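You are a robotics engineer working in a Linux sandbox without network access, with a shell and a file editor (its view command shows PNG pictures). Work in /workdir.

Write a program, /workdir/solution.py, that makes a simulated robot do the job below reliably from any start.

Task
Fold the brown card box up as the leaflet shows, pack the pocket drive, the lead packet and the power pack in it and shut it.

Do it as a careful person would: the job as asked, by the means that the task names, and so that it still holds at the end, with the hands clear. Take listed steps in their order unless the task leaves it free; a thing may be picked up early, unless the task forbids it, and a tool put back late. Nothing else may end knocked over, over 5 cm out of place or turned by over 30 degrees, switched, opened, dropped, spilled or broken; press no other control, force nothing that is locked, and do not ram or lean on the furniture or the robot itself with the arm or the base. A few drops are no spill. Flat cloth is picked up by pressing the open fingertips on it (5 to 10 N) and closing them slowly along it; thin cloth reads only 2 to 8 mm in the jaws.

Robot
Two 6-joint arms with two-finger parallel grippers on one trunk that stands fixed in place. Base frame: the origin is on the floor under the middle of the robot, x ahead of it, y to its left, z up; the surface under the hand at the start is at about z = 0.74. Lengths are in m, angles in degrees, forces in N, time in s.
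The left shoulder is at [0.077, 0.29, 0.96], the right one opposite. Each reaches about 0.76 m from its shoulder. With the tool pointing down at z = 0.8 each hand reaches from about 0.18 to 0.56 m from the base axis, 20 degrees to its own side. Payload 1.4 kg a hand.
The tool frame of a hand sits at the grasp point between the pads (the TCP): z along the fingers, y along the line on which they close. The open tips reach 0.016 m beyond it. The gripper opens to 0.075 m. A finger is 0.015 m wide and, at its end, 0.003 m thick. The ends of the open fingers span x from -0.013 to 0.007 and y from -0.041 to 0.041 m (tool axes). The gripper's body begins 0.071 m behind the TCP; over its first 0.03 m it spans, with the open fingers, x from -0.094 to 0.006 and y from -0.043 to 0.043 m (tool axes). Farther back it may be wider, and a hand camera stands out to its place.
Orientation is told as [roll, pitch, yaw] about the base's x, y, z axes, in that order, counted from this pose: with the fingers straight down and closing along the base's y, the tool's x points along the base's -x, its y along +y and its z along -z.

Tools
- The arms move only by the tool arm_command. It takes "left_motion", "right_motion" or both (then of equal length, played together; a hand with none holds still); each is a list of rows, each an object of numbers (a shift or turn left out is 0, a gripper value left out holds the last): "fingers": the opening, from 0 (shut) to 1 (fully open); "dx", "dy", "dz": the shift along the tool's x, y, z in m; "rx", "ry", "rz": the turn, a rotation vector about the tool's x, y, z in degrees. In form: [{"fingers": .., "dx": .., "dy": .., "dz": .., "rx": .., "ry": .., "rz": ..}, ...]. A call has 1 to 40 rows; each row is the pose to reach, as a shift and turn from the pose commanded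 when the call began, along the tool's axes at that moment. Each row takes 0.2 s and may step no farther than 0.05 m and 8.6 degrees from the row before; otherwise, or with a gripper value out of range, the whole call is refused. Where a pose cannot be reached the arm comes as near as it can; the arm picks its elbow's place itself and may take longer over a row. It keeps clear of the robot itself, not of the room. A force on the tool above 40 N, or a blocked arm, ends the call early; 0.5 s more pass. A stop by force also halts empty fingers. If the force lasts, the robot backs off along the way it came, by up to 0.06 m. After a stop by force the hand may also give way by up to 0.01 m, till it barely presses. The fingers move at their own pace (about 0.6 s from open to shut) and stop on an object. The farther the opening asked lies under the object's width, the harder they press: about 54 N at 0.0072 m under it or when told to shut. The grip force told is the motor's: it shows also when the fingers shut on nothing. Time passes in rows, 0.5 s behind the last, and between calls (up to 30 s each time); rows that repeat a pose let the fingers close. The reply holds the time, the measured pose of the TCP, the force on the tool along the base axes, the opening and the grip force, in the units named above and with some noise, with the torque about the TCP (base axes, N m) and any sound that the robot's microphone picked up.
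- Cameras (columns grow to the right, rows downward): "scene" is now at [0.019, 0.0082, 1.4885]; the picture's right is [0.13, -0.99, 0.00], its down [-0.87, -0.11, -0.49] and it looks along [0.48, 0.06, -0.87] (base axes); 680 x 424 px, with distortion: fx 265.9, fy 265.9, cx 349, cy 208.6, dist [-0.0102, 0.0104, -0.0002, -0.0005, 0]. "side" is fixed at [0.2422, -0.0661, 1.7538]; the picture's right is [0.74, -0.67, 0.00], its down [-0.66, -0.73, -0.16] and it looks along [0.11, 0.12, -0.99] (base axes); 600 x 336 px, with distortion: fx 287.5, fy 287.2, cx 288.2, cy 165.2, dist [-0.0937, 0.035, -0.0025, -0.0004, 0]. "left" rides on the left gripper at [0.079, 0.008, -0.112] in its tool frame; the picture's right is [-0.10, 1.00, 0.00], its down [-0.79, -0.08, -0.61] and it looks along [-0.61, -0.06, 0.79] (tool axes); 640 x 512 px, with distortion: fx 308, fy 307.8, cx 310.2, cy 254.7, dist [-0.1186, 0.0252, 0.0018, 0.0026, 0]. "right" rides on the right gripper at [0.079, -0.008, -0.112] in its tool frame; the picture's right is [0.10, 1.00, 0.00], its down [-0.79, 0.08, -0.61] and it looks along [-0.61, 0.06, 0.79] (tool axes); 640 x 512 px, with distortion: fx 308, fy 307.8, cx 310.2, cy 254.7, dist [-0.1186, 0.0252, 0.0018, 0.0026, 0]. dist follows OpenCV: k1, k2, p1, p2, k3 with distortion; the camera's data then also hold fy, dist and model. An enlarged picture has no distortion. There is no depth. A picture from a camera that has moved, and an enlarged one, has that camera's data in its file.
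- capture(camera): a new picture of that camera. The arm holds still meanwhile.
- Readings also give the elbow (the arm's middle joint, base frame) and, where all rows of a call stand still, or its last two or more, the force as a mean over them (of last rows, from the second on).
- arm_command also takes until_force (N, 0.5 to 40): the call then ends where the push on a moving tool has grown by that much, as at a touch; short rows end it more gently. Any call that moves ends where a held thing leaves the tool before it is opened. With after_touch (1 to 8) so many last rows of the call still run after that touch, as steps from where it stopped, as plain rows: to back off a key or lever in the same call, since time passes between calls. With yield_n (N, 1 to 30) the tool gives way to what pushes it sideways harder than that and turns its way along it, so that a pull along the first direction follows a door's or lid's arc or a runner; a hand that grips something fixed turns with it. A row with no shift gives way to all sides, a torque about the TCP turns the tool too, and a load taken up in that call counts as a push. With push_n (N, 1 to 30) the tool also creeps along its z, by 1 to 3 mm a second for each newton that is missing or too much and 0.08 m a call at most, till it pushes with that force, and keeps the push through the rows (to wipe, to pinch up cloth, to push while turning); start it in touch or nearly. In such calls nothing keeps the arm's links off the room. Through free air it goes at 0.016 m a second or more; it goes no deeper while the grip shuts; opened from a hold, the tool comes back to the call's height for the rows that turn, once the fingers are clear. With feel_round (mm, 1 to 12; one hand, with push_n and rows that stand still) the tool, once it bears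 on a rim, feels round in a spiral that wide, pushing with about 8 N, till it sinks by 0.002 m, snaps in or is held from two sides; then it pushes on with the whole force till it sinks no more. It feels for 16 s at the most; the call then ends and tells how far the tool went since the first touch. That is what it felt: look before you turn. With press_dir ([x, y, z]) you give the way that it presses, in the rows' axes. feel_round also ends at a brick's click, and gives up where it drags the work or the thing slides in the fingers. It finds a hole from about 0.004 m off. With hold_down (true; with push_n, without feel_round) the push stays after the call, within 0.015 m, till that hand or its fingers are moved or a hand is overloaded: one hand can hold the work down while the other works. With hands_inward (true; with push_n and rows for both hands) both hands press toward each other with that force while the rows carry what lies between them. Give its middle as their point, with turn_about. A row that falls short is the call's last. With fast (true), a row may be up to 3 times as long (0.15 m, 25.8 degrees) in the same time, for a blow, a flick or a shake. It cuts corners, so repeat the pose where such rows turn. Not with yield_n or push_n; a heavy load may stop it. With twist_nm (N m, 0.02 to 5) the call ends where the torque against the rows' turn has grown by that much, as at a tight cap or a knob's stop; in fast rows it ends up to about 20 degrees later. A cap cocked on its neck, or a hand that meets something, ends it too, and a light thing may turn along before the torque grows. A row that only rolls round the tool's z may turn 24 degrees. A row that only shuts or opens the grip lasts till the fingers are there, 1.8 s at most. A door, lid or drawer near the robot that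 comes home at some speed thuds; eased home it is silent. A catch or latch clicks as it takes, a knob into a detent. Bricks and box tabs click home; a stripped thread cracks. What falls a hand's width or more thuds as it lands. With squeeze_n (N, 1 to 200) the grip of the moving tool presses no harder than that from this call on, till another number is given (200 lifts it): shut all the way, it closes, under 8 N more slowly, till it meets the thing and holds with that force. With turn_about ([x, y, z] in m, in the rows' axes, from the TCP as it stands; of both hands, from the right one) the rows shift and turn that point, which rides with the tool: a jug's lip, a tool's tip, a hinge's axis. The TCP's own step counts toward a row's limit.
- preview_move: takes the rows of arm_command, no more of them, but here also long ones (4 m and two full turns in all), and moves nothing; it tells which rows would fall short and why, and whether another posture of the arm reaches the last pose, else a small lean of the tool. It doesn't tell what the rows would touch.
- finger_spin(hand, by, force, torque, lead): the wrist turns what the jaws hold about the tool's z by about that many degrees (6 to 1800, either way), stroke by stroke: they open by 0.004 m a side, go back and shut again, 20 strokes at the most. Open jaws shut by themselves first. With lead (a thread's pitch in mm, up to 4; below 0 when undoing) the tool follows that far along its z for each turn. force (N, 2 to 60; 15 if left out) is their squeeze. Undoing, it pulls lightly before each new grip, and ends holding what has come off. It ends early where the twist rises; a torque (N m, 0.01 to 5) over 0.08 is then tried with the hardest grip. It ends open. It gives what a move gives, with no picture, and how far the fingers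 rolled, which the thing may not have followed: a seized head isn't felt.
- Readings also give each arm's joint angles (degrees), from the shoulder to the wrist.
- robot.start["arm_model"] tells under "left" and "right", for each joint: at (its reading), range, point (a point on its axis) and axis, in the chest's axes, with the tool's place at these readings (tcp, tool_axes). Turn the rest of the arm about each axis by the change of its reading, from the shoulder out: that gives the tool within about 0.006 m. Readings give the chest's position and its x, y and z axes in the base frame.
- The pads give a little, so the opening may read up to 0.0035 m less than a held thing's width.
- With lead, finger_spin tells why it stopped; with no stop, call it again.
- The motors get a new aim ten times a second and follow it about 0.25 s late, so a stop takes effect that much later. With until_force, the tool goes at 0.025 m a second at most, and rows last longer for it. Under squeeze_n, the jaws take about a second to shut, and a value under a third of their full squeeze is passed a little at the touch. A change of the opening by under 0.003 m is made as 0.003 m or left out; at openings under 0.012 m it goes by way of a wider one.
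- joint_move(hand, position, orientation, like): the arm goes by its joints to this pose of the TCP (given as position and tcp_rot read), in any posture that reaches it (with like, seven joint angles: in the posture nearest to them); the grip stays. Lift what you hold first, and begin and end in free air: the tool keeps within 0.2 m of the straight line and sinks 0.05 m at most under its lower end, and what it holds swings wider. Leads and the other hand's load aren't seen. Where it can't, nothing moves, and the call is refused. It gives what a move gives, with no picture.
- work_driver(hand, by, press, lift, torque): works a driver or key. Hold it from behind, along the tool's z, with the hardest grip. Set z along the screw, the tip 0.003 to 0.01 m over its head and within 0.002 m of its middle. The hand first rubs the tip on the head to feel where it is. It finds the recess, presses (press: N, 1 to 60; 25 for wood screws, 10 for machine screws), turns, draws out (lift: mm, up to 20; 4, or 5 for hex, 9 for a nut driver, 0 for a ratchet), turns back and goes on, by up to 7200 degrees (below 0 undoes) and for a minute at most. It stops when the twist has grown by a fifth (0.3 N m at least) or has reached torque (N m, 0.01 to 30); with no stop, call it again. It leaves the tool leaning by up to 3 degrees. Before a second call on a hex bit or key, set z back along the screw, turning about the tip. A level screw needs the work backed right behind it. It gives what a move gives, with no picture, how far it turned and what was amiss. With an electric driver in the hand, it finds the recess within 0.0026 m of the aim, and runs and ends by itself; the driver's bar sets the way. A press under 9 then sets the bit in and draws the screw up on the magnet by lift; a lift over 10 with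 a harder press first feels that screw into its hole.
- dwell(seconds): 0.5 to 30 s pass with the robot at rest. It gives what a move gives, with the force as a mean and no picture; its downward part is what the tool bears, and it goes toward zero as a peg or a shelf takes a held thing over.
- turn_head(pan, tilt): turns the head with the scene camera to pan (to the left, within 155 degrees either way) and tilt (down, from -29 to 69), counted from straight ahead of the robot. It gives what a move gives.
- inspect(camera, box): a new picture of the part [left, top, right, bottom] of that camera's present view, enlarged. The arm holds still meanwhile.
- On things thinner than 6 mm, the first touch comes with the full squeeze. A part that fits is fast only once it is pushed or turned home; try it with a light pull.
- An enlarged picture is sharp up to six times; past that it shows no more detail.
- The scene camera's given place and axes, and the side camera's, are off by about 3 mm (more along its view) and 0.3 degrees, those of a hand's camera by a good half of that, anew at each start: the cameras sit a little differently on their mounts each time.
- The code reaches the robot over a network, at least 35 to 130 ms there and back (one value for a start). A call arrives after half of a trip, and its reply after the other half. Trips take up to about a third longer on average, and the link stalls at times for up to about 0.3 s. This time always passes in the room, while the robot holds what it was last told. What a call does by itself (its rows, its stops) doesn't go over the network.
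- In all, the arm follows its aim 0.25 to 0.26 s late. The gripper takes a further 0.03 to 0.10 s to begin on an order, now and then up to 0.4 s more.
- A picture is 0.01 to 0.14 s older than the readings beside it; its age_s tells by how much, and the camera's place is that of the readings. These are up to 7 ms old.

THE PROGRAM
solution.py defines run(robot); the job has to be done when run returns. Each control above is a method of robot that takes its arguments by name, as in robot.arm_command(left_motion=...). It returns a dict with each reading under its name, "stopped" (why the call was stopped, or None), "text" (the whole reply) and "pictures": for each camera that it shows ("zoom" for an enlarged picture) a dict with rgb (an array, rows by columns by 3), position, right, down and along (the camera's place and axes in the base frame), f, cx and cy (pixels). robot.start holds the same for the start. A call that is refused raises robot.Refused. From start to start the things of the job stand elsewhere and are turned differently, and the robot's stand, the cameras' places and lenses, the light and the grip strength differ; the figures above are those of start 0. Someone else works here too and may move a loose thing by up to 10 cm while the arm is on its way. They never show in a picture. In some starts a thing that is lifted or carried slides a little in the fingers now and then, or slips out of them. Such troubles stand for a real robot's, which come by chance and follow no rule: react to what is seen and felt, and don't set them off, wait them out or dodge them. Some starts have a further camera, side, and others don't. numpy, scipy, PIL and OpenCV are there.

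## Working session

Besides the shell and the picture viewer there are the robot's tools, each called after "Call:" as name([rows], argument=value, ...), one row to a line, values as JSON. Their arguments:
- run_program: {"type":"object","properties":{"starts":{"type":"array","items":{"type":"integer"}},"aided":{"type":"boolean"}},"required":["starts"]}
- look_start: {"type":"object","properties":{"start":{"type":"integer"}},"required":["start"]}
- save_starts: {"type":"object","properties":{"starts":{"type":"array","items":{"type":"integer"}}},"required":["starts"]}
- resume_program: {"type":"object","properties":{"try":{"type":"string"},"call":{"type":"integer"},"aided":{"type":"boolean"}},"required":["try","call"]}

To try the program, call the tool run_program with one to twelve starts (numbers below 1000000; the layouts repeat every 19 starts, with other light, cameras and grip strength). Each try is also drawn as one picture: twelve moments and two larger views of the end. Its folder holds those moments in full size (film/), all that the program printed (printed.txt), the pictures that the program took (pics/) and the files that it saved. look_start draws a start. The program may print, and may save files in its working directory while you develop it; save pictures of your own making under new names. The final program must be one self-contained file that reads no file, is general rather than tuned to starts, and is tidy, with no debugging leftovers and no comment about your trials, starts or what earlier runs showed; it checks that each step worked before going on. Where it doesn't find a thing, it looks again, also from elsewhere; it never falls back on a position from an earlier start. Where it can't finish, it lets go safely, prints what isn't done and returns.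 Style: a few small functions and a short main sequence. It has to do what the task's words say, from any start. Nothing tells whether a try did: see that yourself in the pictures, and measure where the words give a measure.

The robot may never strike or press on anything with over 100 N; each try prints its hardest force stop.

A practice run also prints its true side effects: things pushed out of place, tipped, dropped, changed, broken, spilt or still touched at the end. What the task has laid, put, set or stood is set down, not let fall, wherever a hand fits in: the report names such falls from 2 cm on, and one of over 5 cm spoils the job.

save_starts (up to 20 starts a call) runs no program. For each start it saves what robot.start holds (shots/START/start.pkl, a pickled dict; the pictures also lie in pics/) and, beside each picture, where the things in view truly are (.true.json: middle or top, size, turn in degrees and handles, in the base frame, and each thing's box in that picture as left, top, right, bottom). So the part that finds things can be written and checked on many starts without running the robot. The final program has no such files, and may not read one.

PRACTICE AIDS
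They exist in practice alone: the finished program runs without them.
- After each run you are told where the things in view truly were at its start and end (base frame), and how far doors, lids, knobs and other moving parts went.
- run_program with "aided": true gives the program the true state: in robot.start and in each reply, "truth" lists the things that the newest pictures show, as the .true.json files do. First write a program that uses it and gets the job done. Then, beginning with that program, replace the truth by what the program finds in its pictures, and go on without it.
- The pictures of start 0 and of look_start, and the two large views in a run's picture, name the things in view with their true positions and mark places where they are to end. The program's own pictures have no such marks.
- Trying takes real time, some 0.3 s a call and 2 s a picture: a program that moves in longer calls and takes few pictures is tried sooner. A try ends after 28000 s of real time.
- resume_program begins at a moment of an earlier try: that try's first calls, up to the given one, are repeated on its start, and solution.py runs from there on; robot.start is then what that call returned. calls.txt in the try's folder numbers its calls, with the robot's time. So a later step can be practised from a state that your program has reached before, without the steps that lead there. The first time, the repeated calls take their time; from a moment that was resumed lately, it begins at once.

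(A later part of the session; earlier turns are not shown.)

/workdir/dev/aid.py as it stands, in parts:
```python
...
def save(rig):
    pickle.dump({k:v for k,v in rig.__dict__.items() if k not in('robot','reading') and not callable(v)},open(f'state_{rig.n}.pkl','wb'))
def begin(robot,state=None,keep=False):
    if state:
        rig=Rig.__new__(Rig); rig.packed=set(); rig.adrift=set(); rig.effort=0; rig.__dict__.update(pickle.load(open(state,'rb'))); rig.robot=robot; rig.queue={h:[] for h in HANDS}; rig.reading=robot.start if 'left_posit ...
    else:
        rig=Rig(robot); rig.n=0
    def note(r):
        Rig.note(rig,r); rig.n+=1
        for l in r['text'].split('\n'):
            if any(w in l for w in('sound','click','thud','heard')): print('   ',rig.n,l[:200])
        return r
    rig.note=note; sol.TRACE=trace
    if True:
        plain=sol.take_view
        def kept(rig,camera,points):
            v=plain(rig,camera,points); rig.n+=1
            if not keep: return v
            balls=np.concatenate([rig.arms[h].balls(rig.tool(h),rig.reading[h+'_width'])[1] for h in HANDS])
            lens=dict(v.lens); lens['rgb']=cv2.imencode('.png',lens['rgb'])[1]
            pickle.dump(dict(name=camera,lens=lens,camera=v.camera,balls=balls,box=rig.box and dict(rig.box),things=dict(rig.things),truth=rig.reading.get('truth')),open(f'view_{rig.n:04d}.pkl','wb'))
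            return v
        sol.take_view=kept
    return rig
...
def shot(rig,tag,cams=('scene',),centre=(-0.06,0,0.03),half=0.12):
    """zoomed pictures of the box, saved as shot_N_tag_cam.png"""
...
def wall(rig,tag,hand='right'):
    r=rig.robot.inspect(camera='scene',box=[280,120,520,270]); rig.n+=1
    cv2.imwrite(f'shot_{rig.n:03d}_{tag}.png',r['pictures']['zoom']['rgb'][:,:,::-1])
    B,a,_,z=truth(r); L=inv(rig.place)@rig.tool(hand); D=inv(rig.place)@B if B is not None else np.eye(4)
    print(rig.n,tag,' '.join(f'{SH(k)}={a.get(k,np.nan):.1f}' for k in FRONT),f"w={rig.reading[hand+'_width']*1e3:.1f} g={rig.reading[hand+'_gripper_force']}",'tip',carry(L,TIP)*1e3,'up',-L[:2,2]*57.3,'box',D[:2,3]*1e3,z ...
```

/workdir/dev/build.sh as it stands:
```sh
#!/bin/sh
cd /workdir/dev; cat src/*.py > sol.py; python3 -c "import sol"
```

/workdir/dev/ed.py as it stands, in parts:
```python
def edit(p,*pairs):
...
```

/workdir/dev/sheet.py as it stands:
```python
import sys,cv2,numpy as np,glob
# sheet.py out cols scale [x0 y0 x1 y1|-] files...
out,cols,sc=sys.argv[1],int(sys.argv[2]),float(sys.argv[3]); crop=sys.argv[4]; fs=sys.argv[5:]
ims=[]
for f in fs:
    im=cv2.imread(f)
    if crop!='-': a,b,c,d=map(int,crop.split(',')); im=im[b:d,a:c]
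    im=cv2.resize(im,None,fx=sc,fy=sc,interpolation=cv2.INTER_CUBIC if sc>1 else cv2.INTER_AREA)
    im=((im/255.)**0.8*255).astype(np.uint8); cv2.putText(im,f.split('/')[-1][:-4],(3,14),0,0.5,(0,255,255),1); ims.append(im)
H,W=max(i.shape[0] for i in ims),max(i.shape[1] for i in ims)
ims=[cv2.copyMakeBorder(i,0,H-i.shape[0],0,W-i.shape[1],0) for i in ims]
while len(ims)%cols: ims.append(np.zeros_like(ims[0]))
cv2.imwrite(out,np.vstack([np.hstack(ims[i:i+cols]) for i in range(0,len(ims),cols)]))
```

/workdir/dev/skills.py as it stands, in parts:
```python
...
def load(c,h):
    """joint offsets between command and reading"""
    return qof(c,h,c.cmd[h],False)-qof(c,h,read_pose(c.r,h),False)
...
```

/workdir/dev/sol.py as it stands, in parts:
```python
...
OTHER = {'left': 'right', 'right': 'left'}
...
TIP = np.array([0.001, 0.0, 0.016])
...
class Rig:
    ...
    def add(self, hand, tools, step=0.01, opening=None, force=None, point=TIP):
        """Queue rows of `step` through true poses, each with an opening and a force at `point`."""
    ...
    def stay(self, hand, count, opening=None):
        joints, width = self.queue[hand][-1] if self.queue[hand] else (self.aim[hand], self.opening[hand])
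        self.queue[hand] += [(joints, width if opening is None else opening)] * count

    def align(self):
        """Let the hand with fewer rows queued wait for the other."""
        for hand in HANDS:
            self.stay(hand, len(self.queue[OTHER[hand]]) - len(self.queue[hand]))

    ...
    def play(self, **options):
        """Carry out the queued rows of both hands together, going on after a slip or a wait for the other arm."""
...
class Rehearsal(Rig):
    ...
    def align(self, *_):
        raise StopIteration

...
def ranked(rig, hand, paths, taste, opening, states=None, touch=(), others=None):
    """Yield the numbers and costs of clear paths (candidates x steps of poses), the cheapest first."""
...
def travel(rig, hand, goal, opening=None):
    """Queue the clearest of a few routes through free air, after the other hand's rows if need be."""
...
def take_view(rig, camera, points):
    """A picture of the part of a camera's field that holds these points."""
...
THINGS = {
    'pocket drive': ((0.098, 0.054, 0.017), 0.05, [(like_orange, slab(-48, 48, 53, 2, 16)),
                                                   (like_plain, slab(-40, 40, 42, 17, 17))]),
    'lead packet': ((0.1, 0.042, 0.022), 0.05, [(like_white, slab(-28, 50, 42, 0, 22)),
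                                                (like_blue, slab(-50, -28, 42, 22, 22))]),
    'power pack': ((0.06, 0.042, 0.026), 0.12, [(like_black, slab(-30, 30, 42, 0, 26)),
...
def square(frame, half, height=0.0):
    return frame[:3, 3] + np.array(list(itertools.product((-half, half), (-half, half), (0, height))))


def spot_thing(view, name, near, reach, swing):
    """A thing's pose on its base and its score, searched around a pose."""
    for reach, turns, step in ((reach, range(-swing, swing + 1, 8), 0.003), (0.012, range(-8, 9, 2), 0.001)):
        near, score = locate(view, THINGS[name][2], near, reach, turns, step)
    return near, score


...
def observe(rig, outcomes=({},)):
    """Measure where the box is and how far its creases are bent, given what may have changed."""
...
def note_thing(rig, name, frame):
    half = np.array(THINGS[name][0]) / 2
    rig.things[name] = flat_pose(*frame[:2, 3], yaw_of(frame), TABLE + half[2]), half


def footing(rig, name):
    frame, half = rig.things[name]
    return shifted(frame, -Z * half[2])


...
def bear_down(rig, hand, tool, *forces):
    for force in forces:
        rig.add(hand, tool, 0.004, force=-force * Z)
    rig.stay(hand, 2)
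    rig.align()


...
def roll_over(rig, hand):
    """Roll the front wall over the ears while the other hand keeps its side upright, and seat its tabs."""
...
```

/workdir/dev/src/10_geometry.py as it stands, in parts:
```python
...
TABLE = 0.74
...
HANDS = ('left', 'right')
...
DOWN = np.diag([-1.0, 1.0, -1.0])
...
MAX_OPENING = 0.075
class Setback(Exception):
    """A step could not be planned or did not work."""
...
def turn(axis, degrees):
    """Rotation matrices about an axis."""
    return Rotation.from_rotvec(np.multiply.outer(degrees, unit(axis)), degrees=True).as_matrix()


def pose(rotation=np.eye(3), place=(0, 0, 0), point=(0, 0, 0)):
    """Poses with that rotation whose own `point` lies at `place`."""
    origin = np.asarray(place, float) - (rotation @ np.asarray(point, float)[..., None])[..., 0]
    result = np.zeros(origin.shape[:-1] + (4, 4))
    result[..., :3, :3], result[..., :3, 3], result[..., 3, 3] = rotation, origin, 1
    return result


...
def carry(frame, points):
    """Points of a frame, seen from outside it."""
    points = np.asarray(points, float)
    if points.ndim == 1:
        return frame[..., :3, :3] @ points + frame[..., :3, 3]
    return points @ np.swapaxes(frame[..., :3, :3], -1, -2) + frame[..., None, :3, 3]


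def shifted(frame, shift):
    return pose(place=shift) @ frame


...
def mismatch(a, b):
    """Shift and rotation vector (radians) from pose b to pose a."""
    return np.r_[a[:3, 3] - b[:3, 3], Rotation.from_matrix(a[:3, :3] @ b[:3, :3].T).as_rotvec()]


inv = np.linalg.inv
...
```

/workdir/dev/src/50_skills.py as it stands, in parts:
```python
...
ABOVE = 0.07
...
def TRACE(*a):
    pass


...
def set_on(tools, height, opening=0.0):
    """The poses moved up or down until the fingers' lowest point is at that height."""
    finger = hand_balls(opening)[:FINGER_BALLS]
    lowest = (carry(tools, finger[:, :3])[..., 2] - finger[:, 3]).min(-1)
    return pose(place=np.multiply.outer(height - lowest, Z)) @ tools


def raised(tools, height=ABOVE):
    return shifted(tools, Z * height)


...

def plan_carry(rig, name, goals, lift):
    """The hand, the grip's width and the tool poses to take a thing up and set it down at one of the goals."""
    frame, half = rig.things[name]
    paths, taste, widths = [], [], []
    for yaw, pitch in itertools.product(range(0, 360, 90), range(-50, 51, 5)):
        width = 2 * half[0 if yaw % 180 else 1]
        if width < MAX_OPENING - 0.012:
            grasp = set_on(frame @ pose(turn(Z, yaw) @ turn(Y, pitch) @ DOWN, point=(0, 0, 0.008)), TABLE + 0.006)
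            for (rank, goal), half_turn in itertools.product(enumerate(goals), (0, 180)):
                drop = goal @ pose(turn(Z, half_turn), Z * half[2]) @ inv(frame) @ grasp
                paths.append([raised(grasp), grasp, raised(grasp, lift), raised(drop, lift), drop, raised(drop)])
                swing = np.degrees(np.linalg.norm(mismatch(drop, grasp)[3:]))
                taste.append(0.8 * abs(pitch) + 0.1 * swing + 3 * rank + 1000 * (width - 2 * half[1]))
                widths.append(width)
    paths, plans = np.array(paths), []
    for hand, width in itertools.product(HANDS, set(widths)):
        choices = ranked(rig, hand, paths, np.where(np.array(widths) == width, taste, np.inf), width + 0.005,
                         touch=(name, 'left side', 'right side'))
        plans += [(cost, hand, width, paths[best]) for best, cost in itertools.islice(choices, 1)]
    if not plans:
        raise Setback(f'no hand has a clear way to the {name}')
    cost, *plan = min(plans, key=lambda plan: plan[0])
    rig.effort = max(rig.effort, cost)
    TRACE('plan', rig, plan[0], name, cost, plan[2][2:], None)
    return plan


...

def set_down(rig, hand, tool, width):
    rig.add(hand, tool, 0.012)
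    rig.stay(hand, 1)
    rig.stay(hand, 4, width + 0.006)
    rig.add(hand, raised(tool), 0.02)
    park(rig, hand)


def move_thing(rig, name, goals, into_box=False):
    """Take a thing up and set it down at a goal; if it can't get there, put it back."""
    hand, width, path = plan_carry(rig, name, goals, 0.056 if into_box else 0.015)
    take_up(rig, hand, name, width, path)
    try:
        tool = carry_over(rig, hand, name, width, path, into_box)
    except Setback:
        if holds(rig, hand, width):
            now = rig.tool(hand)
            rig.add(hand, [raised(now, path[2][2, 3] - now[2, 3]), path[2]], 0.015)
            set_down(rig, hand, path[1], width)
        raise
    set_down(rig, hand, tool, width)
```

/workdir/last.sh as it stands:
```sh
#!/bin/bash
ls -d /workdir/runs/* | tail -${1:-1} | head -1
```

```bash
cd /workdir; cat > /tmp/e.py <<'E'
import sys; sys.path.insert(0,'dev'); from ed import edit
edit('50_skills.py',
(("def plan_carry(","def set_down("),'''def plan_carry(rig, name, goals, into_box):
    """The hand, the grip's width and the tool poses to take a thing up and set it down at one of the goals."""
    (frame, half), lift = rig.things[name], 0.056 if into_box else 0.015
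    paths, taste, widths = [], [], []
    beside_wall = carry(rig.place, np.clip(carry(inv(rig.place), frame[:3, 3]), (-0.12, -0.17, 0), (0, 0.17, 0)))
    for yaw, pitch in itertools.product(range(0, 360, 90), range(-50, 51, 5)):
        width = 2 * half[0 if yaw % 180 else 1]
        if width < MAX_OPENING - 0.012:
            grasp = set_on(frame @ pose(turn(Z, yaw) @ turn(Y, pitch) @ DOWN, point=(0, 0, 0.008)), TABLE + 0.006)
            for (rank, goal), half_turn in itertools.product(enumerate(goals), (0, 180)):
                drop = goal @ pose(turn(Z, half_turn), Z * half[2]) @ inv(frame) @ grasp
                entry = shifted(drop, (beside_wall - goal[:3, 3]) * into_box)
                paths.append([raised(grasp), grasp, *raised(np.array([grasp, entry, drop]), lift), drop, raised(drop)])
                swing = np.degrees(np.linalg.norm(mismatch(drop, grasp)[3:]))
                taste.append(0.8 * abs(pitch) + 0.1 * swing + 3 * rank + 1000 * (width - 2 * half[1]))
                widths.append(width)
    paths, plans = np.array(paths), []
    for hand, width in itertools.product(HANDS, set(widths)):
        choices = ranked(rig, hand, paths, np.where(np.array(widths) == width, taste, np.inf), width + 0.005,
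                         touch=(name, 'left side', 'right side'))
        plans += [(cost, hand, width, paths[best]) for best, cost in itertools.islice(choices, 1)]
    if not plans:
        raise Setback(f'no hand has a clear way to the {name}')
    cost, *plan = min(plans, key=lambda plan: plan[0])
    rig.effort = max(rig.effort, cost)
    TRACE('plan', rig, plan[0], name, cost, plan[2][3:], None)
    return plan


def look_down(rig, hand, name, expected, sureness):
    """See a thing from close above; return the motion that takes it from where it was expected, if it is there."""
    frame, score = spot_thing(take_view(rig, hand, square(expected, 0.09, 0.03)), name, expected, 0.02, 16)
    TRACE('thing', rig, name, hand, score, frame, expected)
    if score > sureness * THINGS[name][1] and np.linalg.norm(frame[:3, 3] - expected[:3, 3]) < 0.015:
        return frame @ inv(expected)
    return None


def lower(rig, hand, tool):
    """Go down to a pose in stages, and no farther than to anything in the way."""
    for height in 0.028, 0.018, 0.008, 0:
        if rig.tool(hand)[2, 3] > tool[2, 3] + height + 0.004 or not height:
            rig.add(hand, raised(tool, height), 0.012)
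            rig.play()
            if height and rig.tool(hand)[2, 3] > tool[2, 3] + height + 0.004:
                raise Setback(f'something is under the {hand} hand')


def holds(rig, hand, width):
    return abs(rig.reading[f'{hand}_width'] - width) < 0.006


def take_up(rig, hand, name, width, path):
    """Grip a thing at the start of a path, which is corrected by what the hand sees on the way."""
    travel(rig, hand, path[0], min(width + 0.025, MAX_OPENING))
    for height in ABOVE, 0.03:
        rig.add(hand, raised(path[1], height), 0.015)
        rig.play()
        change = look_down(rig, hand, name, footing(rig, name), 0.5)
        if change is None:
            raise Setback(f'the {name} has moved')
        path[:3] = change @ path[:3]
        note_thing(rig, name, change @ footing(rig, name))
    lower(rig, hand, path[1])
    rig.stay(hand, 5, 0)
    rig.play(squeeze_n=12)
    TRACE('grip', name, width * 1e3, rig.reading[f'{hand}_width'] * 1e3)


def carry_over(rig, hand, name, width, path, into_box):
    """Carry a gripped thing down to its goal, allowing for its slide in the fingers and the box's on the mat."""
    in_hand, place = inv(path[1]) @ footing(rig, name), rig.place
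    for tools in path[2], path[3:5]:
        if holds(rig, hand, width):
            rig.add(hand, tools, 0.02)
            rig.play()
    if not holds(rig, hand, width):
        raise Setback(f'the {name} is not in the fingers')
    goal, tool = path[5] @ in_hand, path[5]
    if into_box:
        slide = look_down(rig, hand, name, path[4] @ in_hand, 1)
        in_hand = in_hand if slide is None else inv(path[4]) @ slide @ path[4] @ in_hand
        observe(rig)
        if np.linalg.norm(mismatch(rig.place, place) * (1, 1, 1, 0, 0, 0.1)) > 0.025:
            raise Setback('the box has moved')
        goal = rig.place @ inv(place) @ goal
        tool = goal @ inv(in_hand)
        rig.add(hand, raised(tool, path[4][2, 3] - tool[2, 3]), 0.012)
    lower(rig, hand, tool)
    note_thing(rig, name, goal)
    return tool


'''),
("plan_carry(rig, name, goals, 0.056 if into_box else 0.015)","plan_carry(rig, name, goals, into_box)"),
("[raised(now, path[2][2, 3] - now[2, 3]), path[2]]","[raised(now, path[2][2, 3] - now[2, 3]), path[3], path[2]]"))
E
cat dev/ed.py; python /tmp/e.py; sh dev/build.sh; grep -n "def set_down" -B3 -A25 dev/src/50_skills.py | head -50; cat dev/src/10_geometry.py | sed -n 1,182p
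```

```text
def edit(p,*pairs):
    p='/workdir/dev/src/'+p; s=open(p).read()
    for old,new in pairs:
        if isinstance(old,tuple):
            a=s.index(old[0]); b=s.index(old[1],a) if old[1] else len(s); s=s[:a]+new+s[b:]
        else:
            assert s.count(old)==1,(p,old,s.count(old)); s=s.replace(old,new)
    open(p,'w').write(s)
656-    return tool
657-
658-
659:def set_down(rig, hand, tool, width):
660-    rig.add(hand, tool, 0.012)
661-    rig.stay(hand, 1)
662-    rig.stay(hand, 4, width + 0.006)
663-    rig.add(hand, raised(tool), 0.02)
664-    park(rig, hand)
665-
666-
667-def move_thing(rig, name, goals, into_box=False):
668-    """Take a thing up and set it down at a goal; if it can't get there, put it back."""
669-    hand, width, path = plan_carry(rig, name, goals, into_box)
670-    take_up(rig, hand, name, width, path)
671-    try:
672-        tool = carry_over(rig, hand, name, width, path, into_box)
673-    except Setback:
674-        if holds(rig, hand, width):
675-            now = rig.tool(hand)
676-            rig.add(hand, [raised(now, path[2][2, 3] - now[2, 3]), path[3], path[2]], 0.015)
677-            set_down(rig, hand, path[1], width)
678-        raise
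679-    set_down(rig, hand, tool, width)
"""Fold the flat card box, pack three things in it and shut it.

Lengths are in m and angles in degrees unless noted; a pose is a 4 x 4 matrix. The box frame
has its origin under the middle of the box's floor: x toward the lid, y to the left, z up.
"""
import contextlib
import itertools
import re

import cv2
import numpy as np
from scipy.spatial import ConvexHull
from scipy.spatial.transform import Rotation

TABLE = 0.74
CARD = 0.0026
HANDS = ('left', 'right')
SIGN = {'left': 1, 'right': -1}
OTHER = {'left': 'right', 'right': 'left'}
X, Y, Z = np.eye(3)
DOWN = np.diag([-1.0, 1.0, -1.0])
TIP = np.array([0.001, 0.0, 0.016])
MAX_OPENING = 0.075


class Setback(Exception):
    """A step could not be planned or did not work."""


# ---------------------------------------------------------------- geometry

def unit(v):
    return np.asarray(v, float) / np.linalg.norm(v, axis=-1, keepdims=True)


def turn(axis, degrees):
    """Rotation matrices about an axis."""
    return Rotation.from_rotvec(np.multiply.outer(degrees, unit(axis)), degrees=True).as_matrix()


def pose(rotation=np.eye(3), place=(0, 0, 0), point=(0, 0, 0)):
    """Poses with that rotation whose own `point` lies at `place`."""
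    origin = np.asarray(place, float) - (rotation @ np.asarray(point, float)[..., None])[..., 0]
    result = np.zeros(origin.shape[:-1] + (4, 4))
    result[..., :3, :3], result[..., :3, 3], result[..., 3, 3] = rotation, origin, 1
    return result


def flat_pose(x, y, yaw, z=TABLE):
    return pose(turn(Z, yaw), (x, y, z))


def yaw_of(frame):
    return np.degrees(np.arctan2(frame[1, 0], frame[0, 0]))


def carry(frame, points):
    """Points of a frame, seen from outside it."""
    points = np.asarray(points, float)
    if points.ndim == 1:
        return frame[..., :3, :3] @ points + frame[..., :3, 3]
    return points @ np.swapaxes(frame[..., :3, :3], -1, -2) + frame[..., None, :3, 3]


def shifted(frame, shift):
    return pose(place=shift) @ frame


def twist(six):
    """The pose given by a shift and a rotation vector in radians."""
    return pose(cv2.Rodrigues(np.array(six[3:], float))[0], six[:3])


def mismatch(a, b):
    """Shift and rotation vector (radians) from pose b to pose a."""
    return np.r_[a[:3, 3] - b[:3, 3], Rotation.from_matrix(a[:3, :3] @ b[:3, :3].T).as_rotvec()]


inv = np.linalg.inv


# ---------------------------------------------------------------- the card blank

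def blank_panels():
    """Each panel's parent, a point and the axis of its crease, and its outline when flat."""
    def mirrored(outline):
        return [(x, -y) for x, y in outline[::-1]]

    def whole(half):
        return half + mirrored(half)

    panels = {
        'floor': (None, (0, 0), X, whole([(-74, 96.7), (74, 96.7)])),
        'front wall': ('floor', (-74, 0), Y, whole([(-117, 98.2), (-74, 98.2)])),
        'wall top': ('front wall', (-116.5, 0), Y, whole([(-124, 93.6), (-117, 93.8)])),
        'inner wall': ('wall top', (-123.8, 0), Y, whole(
            [(-164.5, 36), (-167.5, 38), (-167.5, 69), (-164.5, 71), (-164.5, 91), (-124, 93.6)])),
        'back wall': ('floor', (74, 0), -Y, whole([(74, 96.6), (117.2, 96.6)])),
        'lid': ('back wall', (116.5, 0), -Y, whole([(117.2, 93), (254.6, 93)])),
        'flap': ('lid', (253.7, 0), -Y, whole([(254, 86.4), (289.4, 75.6)]))}
    outlines = {
        'side': [(-70.6, 96.7), (-71.4, 99.8), (-71.4, 139.4), (71.4, 139.4), (71.4, 99.8), (70.6, 96.7)],
        'front ear': [(-70.6, 99.8), (-126.2, 99.8), (-126.2, 127.8), (-106, 137.8), (-70.6, 137.8)],
        'back ear': [(70.6, 99.8), (70.6, 137.8), (101.6, 137.8), (121.4, 127.5), (121.4, 99.8)],
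        'wing': [(123.5, 92), (125.5, 100), (131.5, 108), (143, 116.5), (161.5, 126.6), (234.7, 126.6),
                 (247.5, 92)]}
    for hand, s in SIGN.items():
        for part, parent, point, axis in (('side', 'floor', (0, 96.7 * s), X * s),
                                          ('front ear', f'{hand} side', (-70.6, 0), Y),
                                          ('back ear', f'{hand} side', (70.6, 0), -Y),
                                          ('wing', 'lid', (0, 92 * s), X * s)):
            outline = outlines[part] if s > 0 else mirrored(outlines[part])
            panels[f'{hand} {part}'] = parent, point, axis, outline
    return {name: (parent, np.r_[np.array(point) / 1000, CARD / 2], axis, np.array(outline) / 1000)
            for name, (parent, point, axis, outline) in panels.items()}


PANELS = blank_panels()
CREASES = list(PANELS)[1:]
FRONT = 'front wall', 'wall top', 'inner wall'
TRAY = {'front wall': 89.5, 'wall top': 87, 'inner wall': 92,
        **{f'{hand} {part}': 90 for hand in HANDS for part in ('side', 'front ear')}}


def flat_box(place):
    """The state of a box holds its floor's pose and each crease's angle."""
    return {'floor': place, **dict.fromkeys(CREASES, 0.0)}


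def latched(box):
    return box['front wall'] > 80 and box['wall top'] + box['inner wall'] > 165


def loose_creases(box):
    """The creases that can have moved: those worked on, or next to one, and not held by the latched wall."""
    return [name for name in CREASES if not (latched(box) and name in TRAY)
            and any(box[crease] for crease in (name, PANELS[name][0]) if crease != 'floor')]


def hinge(crease, angle):
    _, point, axis, _ = PANELS[crease]
    return pose(cv2.Rodrigues(axis * np.radians(angle))[0], point, point)


def panel_frames(box):
    """For each panel, the pose that takes its flat outline to where it is."""
    frames = {'floor': box['floor']}
    for name in CREASES:
        frames[name] = frames[PANELS[name][0]] @ hinge(name, box[name])
    return frames


def panel_block(name, frame):
    """The block around a panel: its pose and half size."""
    low, high = PANELS[name][3].min(0), PANELS[name][3].max(0)
    return frame @ pose(place=np.r_[(low + high) / 2, CARD / 2]), np.r_[(high - low) / 2, CARD / 2]


def panel_blocks(box):
    return {name: panel_block(name, frame) for name, frame in panel_frames(box).items()}


def between(low, high):
    """The block between two corners."""
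    return pose(place=np.add(low, high) / 2), np.subtract(high, low) / 2


def block_corners(blocks):
    signs = np.array(list(itertools.product((1, -1), repeat=3)))
    return np.array([carry(frame, signs * half) for frame, half in blocks])


def card_corners(box):
    return block_corners(panel_blocks(box).values())


def block_distance(points, block):
    frame, half = block
    beyond = np.abs((points - frame[:3, 3]) @ frame[:3, :3]) - half
    return np.linalg.norm(np.maximum(beyond, 0), axis=-1) + np.minimum(beyond.max(-1), 0)
```

```bash
cd /workdir; cat >> dev/aid.py <<'E'
import os,contextlib
def here(): return int(os.getcwd().split('start')[-1].split('/')[0].split('_')[0])
def logged(f):
    def run(robot):
        with open('log.txt','w',buffering=1) as out, contextlib.redirect_stdout(out): f(robot)
    return run
E
cat > solution.py <<'E'
import os; os.environ['OMP_NUM_THREADS']='1'
import sys; sys.path.insert(0,'/workdir/dev')
from aid import *
@logged
def run(robot):
    rig=begin(robot,{32:'/workdir/runs/064_start32/state_255.pkl',22:'/workdir/runs/064_start22/state_245.pkl'}[here()],keep=True)
    plain=sol.bear_down
    def bd(rig,hand,tool,*forces):
        for f in forces:
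            if f==forces[0]: rig.play(); wall(rig,'pre')
            plain(rig,hand,tool,f); rig.play(); wall(rig,f'f{f}')
            print('      presser',carry(inv(rig.place)@rig.tool(hand),TIP)*1e3,rig.reading[hand+'_contact_force'])
    sol.bear_down=bd
    def seat(rig,hand,seat):
        save(rig); pickle.dump(seat,open('seat.pkl','wb')); wall(rig,'rolled')
        presser=OTHER[hand]
        travel(rig, presser, raised(seat, 0.03), 0)
        rig.add(presser, raised(seat, 0.005), 0.012)
        bd(rig, presser, seat, 0, 8, 15)
        rig.stay(hand, 4, 0.016); rig.align()
        bd(rig, presser, seat, 10, 6, 3, 10, 18)
        shot(rig,'end',('scene','left','right'),half=0.1)
        raise Setback('stop')
    sol.seat_tabs=seat
    try: roll_over(rig,'right')
    except Setback as e: print(e)
E
```

```text
(no output)
```

Call:
resume_program(try="064_start32", call=255, aided=true)

```text
start 32: the program ran to its end; ended at 615 s after 38 calls; force stops 0; side effects: kit box roll is still touched; picture: runs/065_start32/film.png
truly, at the start (base frame, m): brown card box middle [0.417, 0.084, 0.741], turned -81.0 degrees; pocket drive middle [0.426, -0.117, 0.748], turned 98.0 degrees; brown card box inside top [0.419, 0.084, 0.743], turned -81.0 degrees; lead packet middle [0.612, -0.09, 0.751], turned -21.0 degrees; power pack middle [0.603, 0.322, 0.753], turned 16.0 degrees; brown card box left side middle [0.399, 0.201, 0.741], turned to 0.0 degrees (shut 90.0, open 0.0); brown card box left front ear middle [0.302, 0.186, 0.741], turned to -0.0 degrees (shut 90.0, open 0.0); brown card box front wall middle [0.322, 0.069, 0.741], turned to -0.0 degrees (shut 90.0, open 0.0); brown card box wall top middle [0.298, 0.065, 0.741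], turned to -0.0 degrees (shut 90.0, open 0.0); brown card box left back ear middle [0.493, 0.215, 0.741], turned to 0.0 degrees (shut 90.0, open 0.0); brown card box inner wall middle [0.273, 0.062, 0.741], turned to 0.0 degrees (shut 90.0, open 0.0); brown card box back wall middle [0.512, 0.098, 0.741], turned to -0.0 degrees (shut 90.0, open 0.0); brown card box right side middle [0.435, -0.033, 0.741], turned to 0.0 degrees (shut 90.0, open 0.0); brown card box right front ear middle [0.338, -0.048, 0.741], turned to -0.0 degrees (shut 90.0, open 0.0); brown card box left lid wing middle [0.587, 0.219, 0.741], turned to 0.0 degrees (shut 90.0, open 0.0); brown card box lid middle [0.601, 0.112, 0.741], turned to 0.0 degrees (shut 90.0, open 0.0)
truly, at the end (base frame, m): brown card box middle [0.36, 0.046, 0.742], turned -37.0 degrees; pocket drive middle [0.451, -0.143, 0.748], turned 180.0 degrees; brown card box inside top [0.361, 0.047, 0.743], turned -37.0 degrees; lead packet middle [0.609, -0.095, 0.751], turned -20.0 degrees; power pack middle [0.599, 0.326, 0.753], turned 15.0 degrees; brown card box inner wall middle [0.32, -0.007, 0.766], turned to 106.4 degrees (shut 90.0, open 0.0); brown card box front wall middle [0.315, -0.013, 0.763], turned to 89.6 degrees (shut 90.0, open 0.0); brown card box wall top middle [0.317, -0.01, 0.786], turned to 70.6 degrees (shut 90.0, open 0.0); brown card box right front ear middle [0.373, -0.053, 0.764], turned to 89.5 degrees (shut 90.0, open 0.0); brown card box left front ear middle [0.261, 0.032, 0.764], turned to 89.8 degrees (shut 90.0, open 0.0); brown card box left side middle [0.283, 0.105, 0.763], turned to 88.0 degrees (shut 90.0, open 0.0); brown card box right side middle [0.437, -0.013, 0.763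], turned to 88.2 degrees (shut 90.0, open 0.0); brown card box left back ear middle [0.345, 0.146, 0.764], turned to 90.8 degrees (shut 90.0, open 0.0); brown card box right back ear middle [0.461, 0.059, 0.764], turned to 87.7 degrees (shut 90.0, open 0.0); brown card box back wall middle [0.418, 0.122, 0.742], turned to -0.0 degrees (shut 90.0, open 0.0); brown card box left lid wing middle [0.389, 0.262, 0.742], turned to 0.0 degrees (shut 90.0, open 0.0)
truly, parts that move: brown card box left side turns from 90 (shut) to 0 (open) degrees: 0 at the start, -9.7 to 92.2 on the way, 88 at the end; brown card box left front ear turns from 90 (shut) to 0 (open) degrees: -0 at the start, -0 to 154.1 on the way, 89.8 at the end; brown card box front wall turns from 90 (shut) to 0 (open) degrees: -0 at the start, -0 to 90.4 on the way, 89.6 at the end; brown card box wall top turns from 90 (shut) to 0 (open) degrees: -0 at the start, -0 to 98 on the way, 70.6 at the end; brown card box left back ear turns from 90 (shut) to 0 (open) degrees: 0 at the start, 0 to 158.9 on the way, 90.8 at the end; brown card box inner wall turns from 90 (shut) to 0 (open) degrees: 0 at the start, 0 to 109.9 on the way, 106.4 at the end; brown card box back wall turns from 90 (shut) to 0 (open) degrees: -0 at the start, -0.8 to 11.8 on the way, -0 at the end; brown card box right side turns from 90 (shut) to 0 (open) degrees: 0 at the start, 0 to 142.2 on the way, 88.2 at the end
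```

```bash
cd /workdir; cut -c1-220 runs/065_start32/log.txt; ls runs/065_start32 | grep -v view_ | tr '\n' ' '
```

```text
  plan r fw 11 up -22,-9 cam 0,100 tip -144,-28,44 | False
  plan l lbe 16 up 0,36 cam 0,93 tip 71,83,32 | False
  plan l fw 57 up 34,32 cam -94,12 tip -67,85,47 | False
rolled 8.9 0
269 rolled fw=90.0 wt=70.2 iw=109.9 w=8.9 g=32.1 tip [-68.4 -25.5  10.6] up [-0.3 -6.1] box [-1.8 -0.7] 0 clicks 0
271 pre fw=89.9 wt=70.8 iw=109.3 w=8.5 g=42.6 tip [-68.9 -25.   11. ] up [-0.6 -6.1] box [-1.8 -0.7] 1 clicks 0
273 f0 fw=89.9 wt=70.8 iw=109.3 w=8.5 g=43.9 tip [-68.9 -25.   11. ] up [-0.6 -6.1] box [-1.8 -0.7] 1 clicks 0
      presser [-65.6  84.7  48.9] [0.0, 0.2, 0.3]
275 f8 fw=89.9 wt=70.9 iw=109.3 w=8.5 g=43.3 tip [-68.9 -25.   11. ] up [-0.6 -6.1] box [-1.8 -0.7] 1 clicks 0
      presser [-63.2  87.3  45.3] [0.3, -0.2, 7.5]
277 f15 fw=89.9 wt=71.1 iw=109.1 w=8.5 g=43.0 tip [-68.9 -25.1  10.8] up [-0.2 -6.1] box [-1.8 -0.7] 0 clicks 0
      presser [-63.1  89.7  44. ] [1.3, -1.1, 11.7]
279 pre fw=89.6 wt=70.2 iw=107.8 w=15.4 g=0.0 tip [-68.6 -24.8  11.5] up [-0.3 -6.3] box [-1.8 -0.7] 0 clicks 0
281 f10 fw=89.6 wt=70.2 iw=107.7 w=15.4 g=0.0 tip [-68.6 -24.8  11.4] up [-0.3 -6.3] box [-1.8 -0.7] 0 clicks 0
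      presser [-63.6  88.4  44.9] [-0.4, -0.1, 7.8]
283 f6 fw=89.6 wt=70.2 iw=107.5 w=15.4 g=0.0 tip [-68.6 -24.8  11.4] up [-0.3 -6.3] box [-1.8 -0.7] 0 clicks 0
      presser [-63.8  87.5  45.6] [-0.9, 0.4, 6.2]
285 f3 fw=89.6 wt=70.2 iw=107.3 w=15.4 g=0.1 tip [-68.7 -24.7  11.4] up [-0.3 -6.3] box [-1.8 -0.7] 0 clicks 0
      presser [-65.   86.7  46.2] [-0.6, 1.2, 3.5]
286 pre fw=89.6 wt=70.2 iw=107.3 w=15.4 g=0.1 tip [-68.7 -24.7  11.4] up [-0.3 -6.3] box [-1.8 -0.7] 0 clicks 0
288 f10 fw=89.6 wt=70.4 iw=106.9 w=15.4 g=0.0 tip [-68.7 -24.7  11.3] up [-0.3 -6.3] box [-1.8 -0.7] 0 clicks 0
      presser [-63.5  88.3  45. ] [0.3, 0.0, 7.4]
290 f18 fw=89.6 wt=70.6 iw=106.4 w=15.4 g=0.1 tip [-68.7 -24.7  11.3] up [-0.3 -6.3] box [-1.8 -0.7] 0 clicks 0
      presser [-62.5  90.5  43.4] [1.0, -1.6, 14.4]
293 end: TRUE fw=90 iw=106 lbe=91 lfe=90 ls=88 rbe=88 rfe=90 rs=88 wt=71 box [-1.8 -0.7] 0
stop
calls.txt film film.png log.txt pics printed.txt seat.pkl shot_269_rolled.png shot_271_pre.png shot_273_f0.png shot_275_f8.png shot_277_f15.png shot_279_pre.png shot_281_f10.png shot_283_f6.png shot_285_f3.png shot_286_pre.png shot_288_f10.png shot_290_f18.png shot_291_end_scene.png shot_292_end_left.png shot_293_end_right.png solution.py state_268.pkl 
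```

```bash
cd /workdir; python dev/sheet.py /tmp/a.png 2 1 - runs/065_start32/shot_269_rolled.png runs/065_start32/shot_291_end_scene.png runs/065_start32/shot_292_end_left.png runs/065_start32/shot_293_end_right.png; grep -n "rolled\|plan . fw\|click" runs/064_start20/log.txt runs/05[5-9]*/printed.txt runs/060*/printed.txt 2>/dev/null | cut -c1-200 | head -30
```

```text
runs/064_start20/log.txt:84:  plan r fw 31 up -22,-9 cam 0,100 tip -144,-28,44 | False
runs/064_start20/log.txt:86:  plan l fw 45 up 17,49 cam -98,9 tip -67,85,47 | False
runs/064_start20/log.txt:87:rolled 8.5 0
runs/064_start20/log.txt:88:    226 heard: click, click
runs/064_start20/log.txt:89:rolled 16.4 1
runs/055_start3/printed.txt:1:  plan r fw 12 up -22,-9 cam 0,100 tip -144,-28,44 | False
runs/055_start3/printed.txt:3:  plan l fw 42 up 0,50 cam 100,0 tip -67,85,46 | False
runs/055_start3/printed.txt:4:rolled 8.6 0
runs/055_start3/printed.txt:5:184 r fw=89.9 wt=70.1 iw=110.1 w=2.5 g=23.9 tip [70.8 61.7  9.5] up [-0.3  7.2] box [-0.8  1.8] 0 clicks 0
runs/055_start3/printed.txt:6:    186 heard: click, click
runs/055_start3/printed.txt:7:rolled 16.6 1
runs/055_start3/printed.txt:8:187 r fw=89.4 wt=81.0 iw=98.0 w=0.0 g=41.5 tip [-65.3  89.7  41.5] up [ 0.2 27.4] box [-1.3  2.7] 0 clicks 1
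runs/060_start13/printed.txt:41:  plan r fw 0 up -22,-17 cam 0,-98 tip -144,-28,44 | False
runs/060_start13/printed.txt:43:  plan l fw 36 up 0,34 cam -100,0 tip -67,85,46 | False
runs/060_start13/printed.txt:44:rolled 19.2 0
```

View /tmp/a.png

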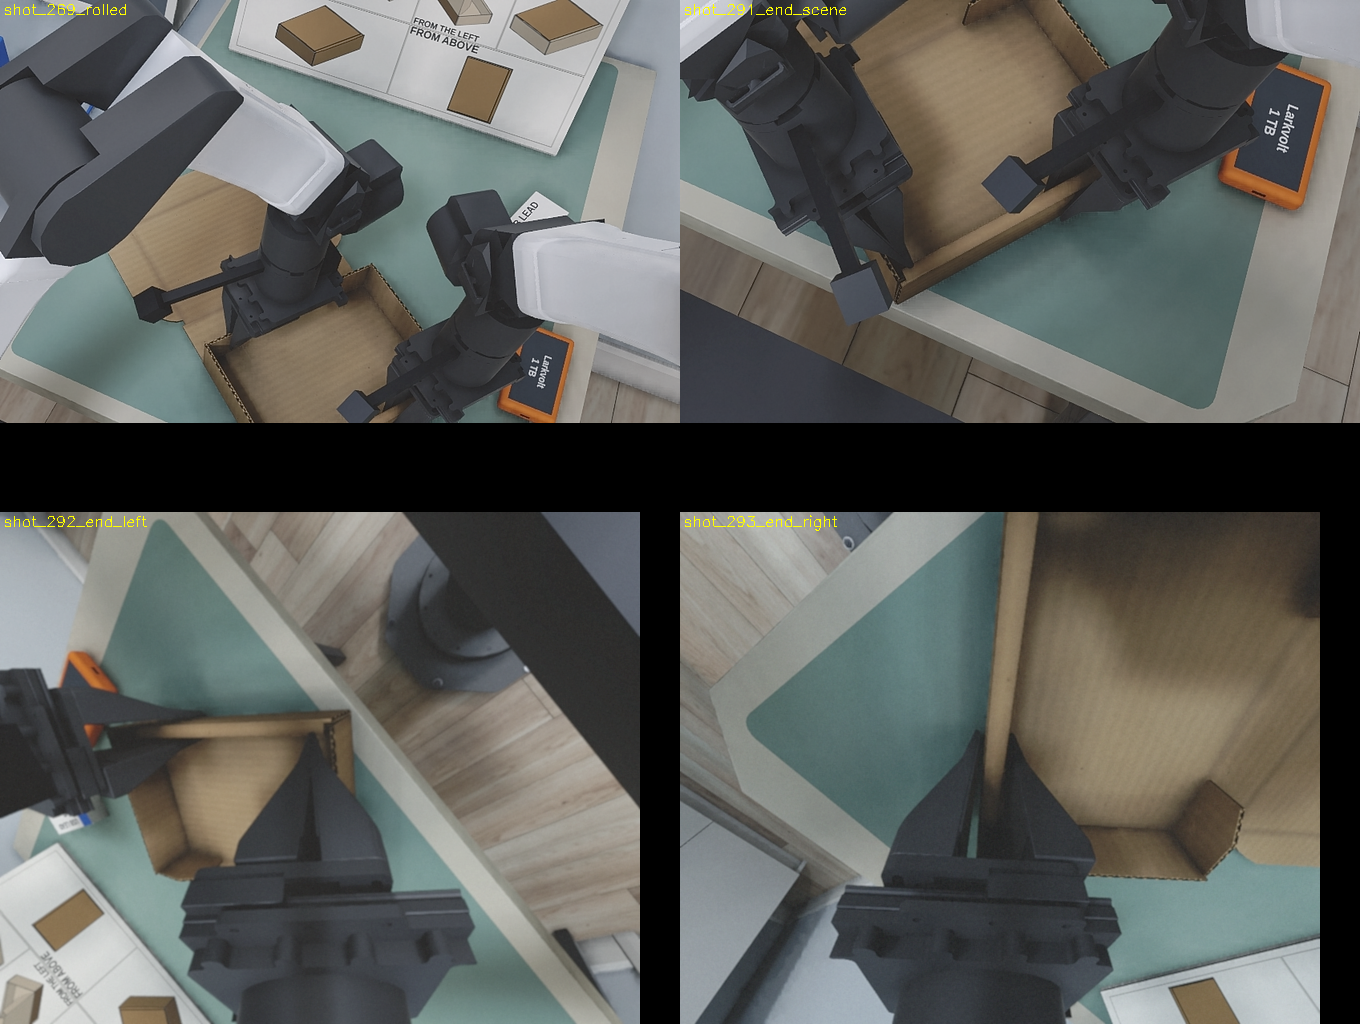

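```bash
cd /workdir
cat > solution.py <<'E'
import os; os.environ['OMP_NUM_THREADS']='1'
import sys; sys.path.insert(0,'/workdir/dev')
from aid import *
@logged
def run(robot):
    rig=begin(robot,'/workdir/runs/065_start32/state_268.pkl',keep=False)
    seat=pickle.load(open('/workdir/runs/065_start32/seat.pkl','rb'))
    hand,presser='right','left'
    travel(rig, presser, raised(seat, 0.03), 0)
    rig.add(presser, raised(seat, 0.005), 0.012)
    bear_down(rig, presser, seat, 0, 8, 15, 22); rig.play(); wall(rig,'pressed')
    for s in 25,15,10,7,4,2:
        rig.stay(hand,5,0); rig.play(squeeze_n=s); wall(rig,f's{s}')
        print('      presser',carry(inv(rig.place)@rig.tool(presser),TIP)*1e3,rig.reading[presser+'_contact_force'])
    rig.stay(hand,5,0.016); rig.play(squeeze_n=50); wall(rig,'open')
E
```

```text
(no output)
```

Call:
resume_program(try="065_start32", call=268, aided=true)

```text
start 32: the program ran to its end; ended at 613 s after 16 calls; force stops 0; side effects: kit box front is still touched; kit box roll is still touched; kit box inner is still touched; kit box left back ear is still touched; picture: runs/066_start32/film.png
truly, at the start (base frame, m): brown card box middle [0.417, 0.084, 0.741], turned -81.0 degrees; pocket drive middle [0.426, -0.117, 0.748], turned 98.0 degrees; brown card box inside top [0.419, 0.084, 0.743], turned -81.0 degrees; lead packet middle [0.612, -0.09, 0.751], turned -21.0 degrees; power pack middle [0.603, 0.322, 0.753], turned 16.0 degrees; brown card box left side middle [0.399, 0.201, 0.741], turned to 0.0 degrees (shut 90.0, open 0.0); brown card box left front ear middle [0.302, 0.186, 0.741], turned to -0.0 degrees (shut 90.0, open 0.0); brown card box front wall middle [0.322, 0.069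, 0.741], turned to -0.0 degrees (shut 90.0, open 0.0); brown card box wall top middle [0.298, 0.065, 0.741], turned to -0.0 degrees (shut 90.0, open 0.0); brown card box left back ear middle [0.493, 0.215, 0.741], turned to 0.0 degrees (shut 90.0, open 0.0); brown card box inner wall middle [0.273, 0.062, 0.741], turned to 0.0 degrees (shut 90.0, open 0.0); brown card box back wall middle [0.512, 0.098, 0.741], turned to -0.0 degrees (shut 90.0, open 0.0); brown card box right side middle [0.435, -0.033, 0.741], turned to 0.0 degrees (shut 90.0, open 0.0); brown card box right front ear middle [0.338, -0.048, 0.741], turned to -0.0 degrees (shut 90.0, open 0.0); brown card box left lid wing middle [0.587, 0.219, 0.741], turned to 0.0 degrees (shut 90.0, open 0.0); brown card box lid middle [0.601, 0.112, 0.741], turned to 0.0 degrees (shut 90.0, open 0.0)
truly, at the end (base frame, m): brown card box middle [0.309, 0.009, 0.741], turned 0.0 degrees; pocket drive middle [0.451, -0.143, 0.748], turned 180.0 degrees; brown card box inside top [0.309, 0.011, 0.743], turned 0.0 degrees; lead packet middle [0.609, -0.095, 0.751], turned -20.0 degrees; power pack middle [0.599, 0.326, 0.753], turned 15.0 degrees; brown card box left back ear middle [0.237, 0.086, 0.762], turned to 75.9 degrees (shut 90.0, open 0.0); brown card box inner wall middle [0.309, -0.058, 0.763], turned to 84.5 degrees (shut 90.0, open 0.0); brown card box front wall middle [0.309, -0.065, 0.763], turned to 89.4 degrees (shut 90.0, open 0.0); brown card box wall top middle [0.309, -0.062, 0.784], turned to 94.9 degrees (shut 90.0, open 0.0); brown card box right front ear middle [0.379, -0.062, 0.763], turned to 89.6 degrees (shut 90.0, open 0.0); brown card box back wall middle [0.309, 0.105, 0.742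], turned to 0.0 degrees (shut 90.0, open 0.0); brown card box left side middle [0.214, 0.009, 0.763], turned to 91.8 degrees (shut 90.0, open 0.0); brown card box right side middle [0.406, 0.009, 0.763], turned to 89.8 degrees (shut 90.0, open 0.0); brown card box left front ear middle [0.241, -0.062, 0.762], turned to 89.6 degrees (shut 90.0, open 0.0); brown card box left lid wing middle [0.201, 0.198, 0.742], turned to 0.2 degrees (shut 90.0, open 0.0); brown card box lid middle [0.309, 0.195, 0.742], turned to -0.0 degrees (shut 90.0, open 0.0)
truly, parts that move: brown card box left side turns from 90 (shut) to 0 (open) degrees: 0 at the start, 0 to 92.2 on the way, 91.8 at the end; brown card box left front ear turns from 90 (shut) to 0 (open) degrees: -0 at the start, -0 to 89.8 on the way, 89.6 at the end; brown card box front wall turns from 90 (shut) to 0 (open) degrees: -0 at the start, -0 to 90.4 on the way, 89.4 at the end; brown card box wall top turns from 90 (shut) to 0 (open) degrees: -0 at the start, -0 to 98 on the way, 94.9 at the end; brown card box left back ear turns from 90 (shut) to 0 (open) degrees: 0 at the start, 0 to 91.1 on the way, 75.9 at the end; brown card box inner wall turns from 90 (shut) to 0 (open) degrees: 0 at the start, 0 to 109.9 on the way, 84.5 at the end; brown card box back wall turns from 90 (shut) to 0 (open) degrees: -0 at the start, -0.4 to -0 on the way, 0 at the end; brown card box right side turns from 90 (shut) to 0 (open) degrees: 0 at the start, 0 to 90.3 on the way, 89.8 at the end
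```

```bash
cd /workdir; cut -c1-220 $(./last.sh)/log.txt
```

```text
    269 heard: click, click
270 pressed fw=89.5 wt=95.1 iw=85.4 w=21.7 g=50.0 tip [-93.3 -43.8   6.4] up [3.1 0.4] box [-60.7  17.2] 0 clicks 1
272 s25 fw=89.5 wt=95.1 iw=85.5 w=25.0 g=28.9 tip [-92.7 -43.2   6.2] up [3.4 0.2] box [-60.7  17.2] 0 clicks 1
      presser [-34.3 112.   22.2] [3.3, 9.6, 20.5]
274 s15 fw=89.4 wt=95.0 iw=85.5 w=29.0 g=19.2 tip [-90.5 -41.6   6.5] up [ 3.3 -0.3] box [-60.7  17.2] 0 clicks 1
      presser [-34.3 112.   22.2] [4.1, 9.8, 21.9]
276 s10 fw=89.5 wt=95.0 iw=85.5 w=31.9 g=14.4 tip [-89.6 -41.6   6.1] up [ 3.4 -0.9] box [-60.7  17.2] 0 clicks 1
      presser [-34.3 112.   22.2] [3.4, 9.3, 20.4]
278 s7 fw=89.5 wt=95.0 iw=85.5 w=34.0 g=11.1 tip [-88.7 -41.9   5.8] up [ 3.4 -1.1] box [-60.7  17.2] 0 clicks 1
      presser [-34.4 112.1  22.2] [3.1, 8.5, 20.5]
280 s4 fw=89.5 wt=94.8 iw=85.0 w=36.3 g=7.7 tip [-87.6 -41.8   6.2] up [ 3.3 -1. ] box [-60.7  17.2] 0 clicks 1
      presser [-34.4 112.3  22.2] [2.6, 8.8, 21.5]
282 s2 fw=89.5 wt=94.6 iw=84.5 w=37.4 g=6.1 tip [-87.3 -41.6   5.9] up [ 3.2 -1. ] box [-60.7  17.2] 0 clicks 1
      presser [-34.7 112.6  22.1] [2.7, 8.0, 21.0]
284 open fw=89.4 wt=94.9 iw=84.5 w=30.1 g=38.7 tip [-91.5 -40.8   6.3] up [ 3.7 -0.7] box [-62.1  17.4] 0 clicks 1
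```

```bash
cd /workdir; sed -i "s/rig.queue={h:\[\] for h in HANDS}; rig.reading=robot.start if/rig.reading=robot.start if/" dev/aid.py; grep -c "rig.queue=" dev/aid.py
```

```text
0
```

Call:
resume_program(try="065_start32", call=268, aided=true)

```text
start 32: the program ran to its end; ended at 614 s after 17 calls; force stops 0; side effects: kit box roll is still touched; picture: runs/067_start32/film.png
truly, at the start (base frame, m): brown card box middle [0.417, 0.084, 0.741], turned -81.0 degrees; pocket drive middle [0.426, -0.117, 0.748], turned 98.0 degrees; brown card box inside top [0.419, 0.084, 0.743], turned -81.0 degrees; lead packet middle [0.612, -0.09, 0.751], turned -21.0 degrees; power pack middle [0.603, 0.322, 0.753], turned 16.0 degrees; brown card box left side middle [0.399, 0.201, 0.741], turned to 0.0 degrees (shut 90.0, open 0.0); brown card box left front ear middle [0.302, 0.186, 0.741], turned to -0.0 degrees (shut 90.0, open 0.0); brown card box front wall middle [0.322, 0.069, 0.741], turned to -0.0 degrees (shut 90.0, open 0.0); brown card box wall top middle [0.298, 0.065, 0.741], turned to -0.0 degrees (shut 90.0, open 0.0); brown card box left back ear middle [0.493, 0.215, 0.741], turned to 0.0 degrees (shut 90.0, open 0.0); brown card box inner wall middle [0.273, 0.062, 0.741], turned to 0.0 degrees (shut 90.0, open 0.0); brown card box back wall middle [0.512, 0.098, 0.741], turned to -0.0 degrees (shut 90.0, open 0.0); brown card box right side middle [0.435, -0.033, 0.741], turned to 0.0 degrees (shut 90.0, open 0.0); brown card box right front ear middle [0.338, -0.048, 0.741], turned to -0.0 degrees (shut 90.0, open 0.0); brown card box left lid wing middle [0.587, 0.219, 0.741], turned to 0.0 degrees (shut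 90.0, open 0.0); brown card box lid middle [0.601, 0.112, 0.741], turned to 0.0 degrees (shut 90.0, open 0.0)
truly, at the end (base frame, m): brown card box middle [0.36, 0.047, 0.742], turned -38.0 degrees; pocket drive middle [0.451, -0.143, 0.748], turned 180.0 degrees; brown card box inside top [0.361, 0.048, 0.743], turned -38.0 degrees; lead packet middle [0.609, -0.095, 0.751], turned -20.0 degrees; power pack middle [0.599, 0.326, 0.753], turned 15.0 degrees; brown card box inner wall middle [0.319, -0.007, 0.764], turned to 97.6 degrees (shut 90.0, open 0.0); brown card box front wall middle [0.315, -0.012, 0.763], turned to 89.7 degrees (shut 90.0, open 0.0); brown card box wall top middle [0.317, -0.009, 0.785], turned to 81.4 degrees (shut 90.0, open 0.0); brown card box left side middle [0.283, 0.106, 0.763], turned to 88.6 degrees (shut 90.0, open 0.0); brown card box right side middle [0.437, -0.012, 0.763], turned to 88.7 degrees (shut 90.0, open 0.0); brown card box left back ear middle [0.345, 0.147, 0.763], turned to 90.8 degrees (shut 90.0, open 0.0); brown card box right back ear middle [0.461, 0.059, 0.763], turned to 87.7 degrees (shut 90.0, open 0.0); brown card box back wall middle [0.418, 0.123, 0.742], turned to -0.1 degrees (shut 90.0, open 0.0); brown card box left lid wing middle [0.389, 0.263, 0.742], turned to 0.0 degrees (shut 90.0, open 0.0); brown card box lid middle [0.474, 0.194, 0.742], turned to 0.1 degrees (shut 90.0, open 0.0); brown card box right lid wing middle [0.561, 0.131, 0.742], turned to 1.4 degrees (shut 90.0, open 0.0)
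truly, parts that move: brown card box left side turns from 90 (shut) to 0 (open) degrees: 0 at the start, 0 to 91.8 on the way, 88.6 at the end; brown card box left front ear turns from 90 (shut) to 0 (open) degrees: -0 at the start, -0 to -0 on the way, -0 at the end; brown card box front wall turns from 90 (shut) to 0 (open) degrees: -0 at the start, -0 to 90 on the way, 89.7 at the end; brown card box wall top turns from 90 (shut) to 0 (open) degrees: -0 at the start, -0 to 81.4 on the way, 81.4 at the end; brown card box left back ear turns from 90 (shut) to 0 (open) degrees: 0 at the start, 0 to 91.1 on the way, 90.8 at the end; brown card box inner wall turns from 90 (shut) to 0 (open) degrees: 0 at the start, 0 to 109.9 on the way, 97.6 at the end; brown card box back wall turns from 90 (shut) to 0 (open) degrees: -0 at the start, -0.6 to -0 on the way, -0.1 at the end; brown card box right side turns from 90 (shut) to 0 (open) degrees: 0 at the start, 0 to 88.7 on the way, 88.7 at the end
```

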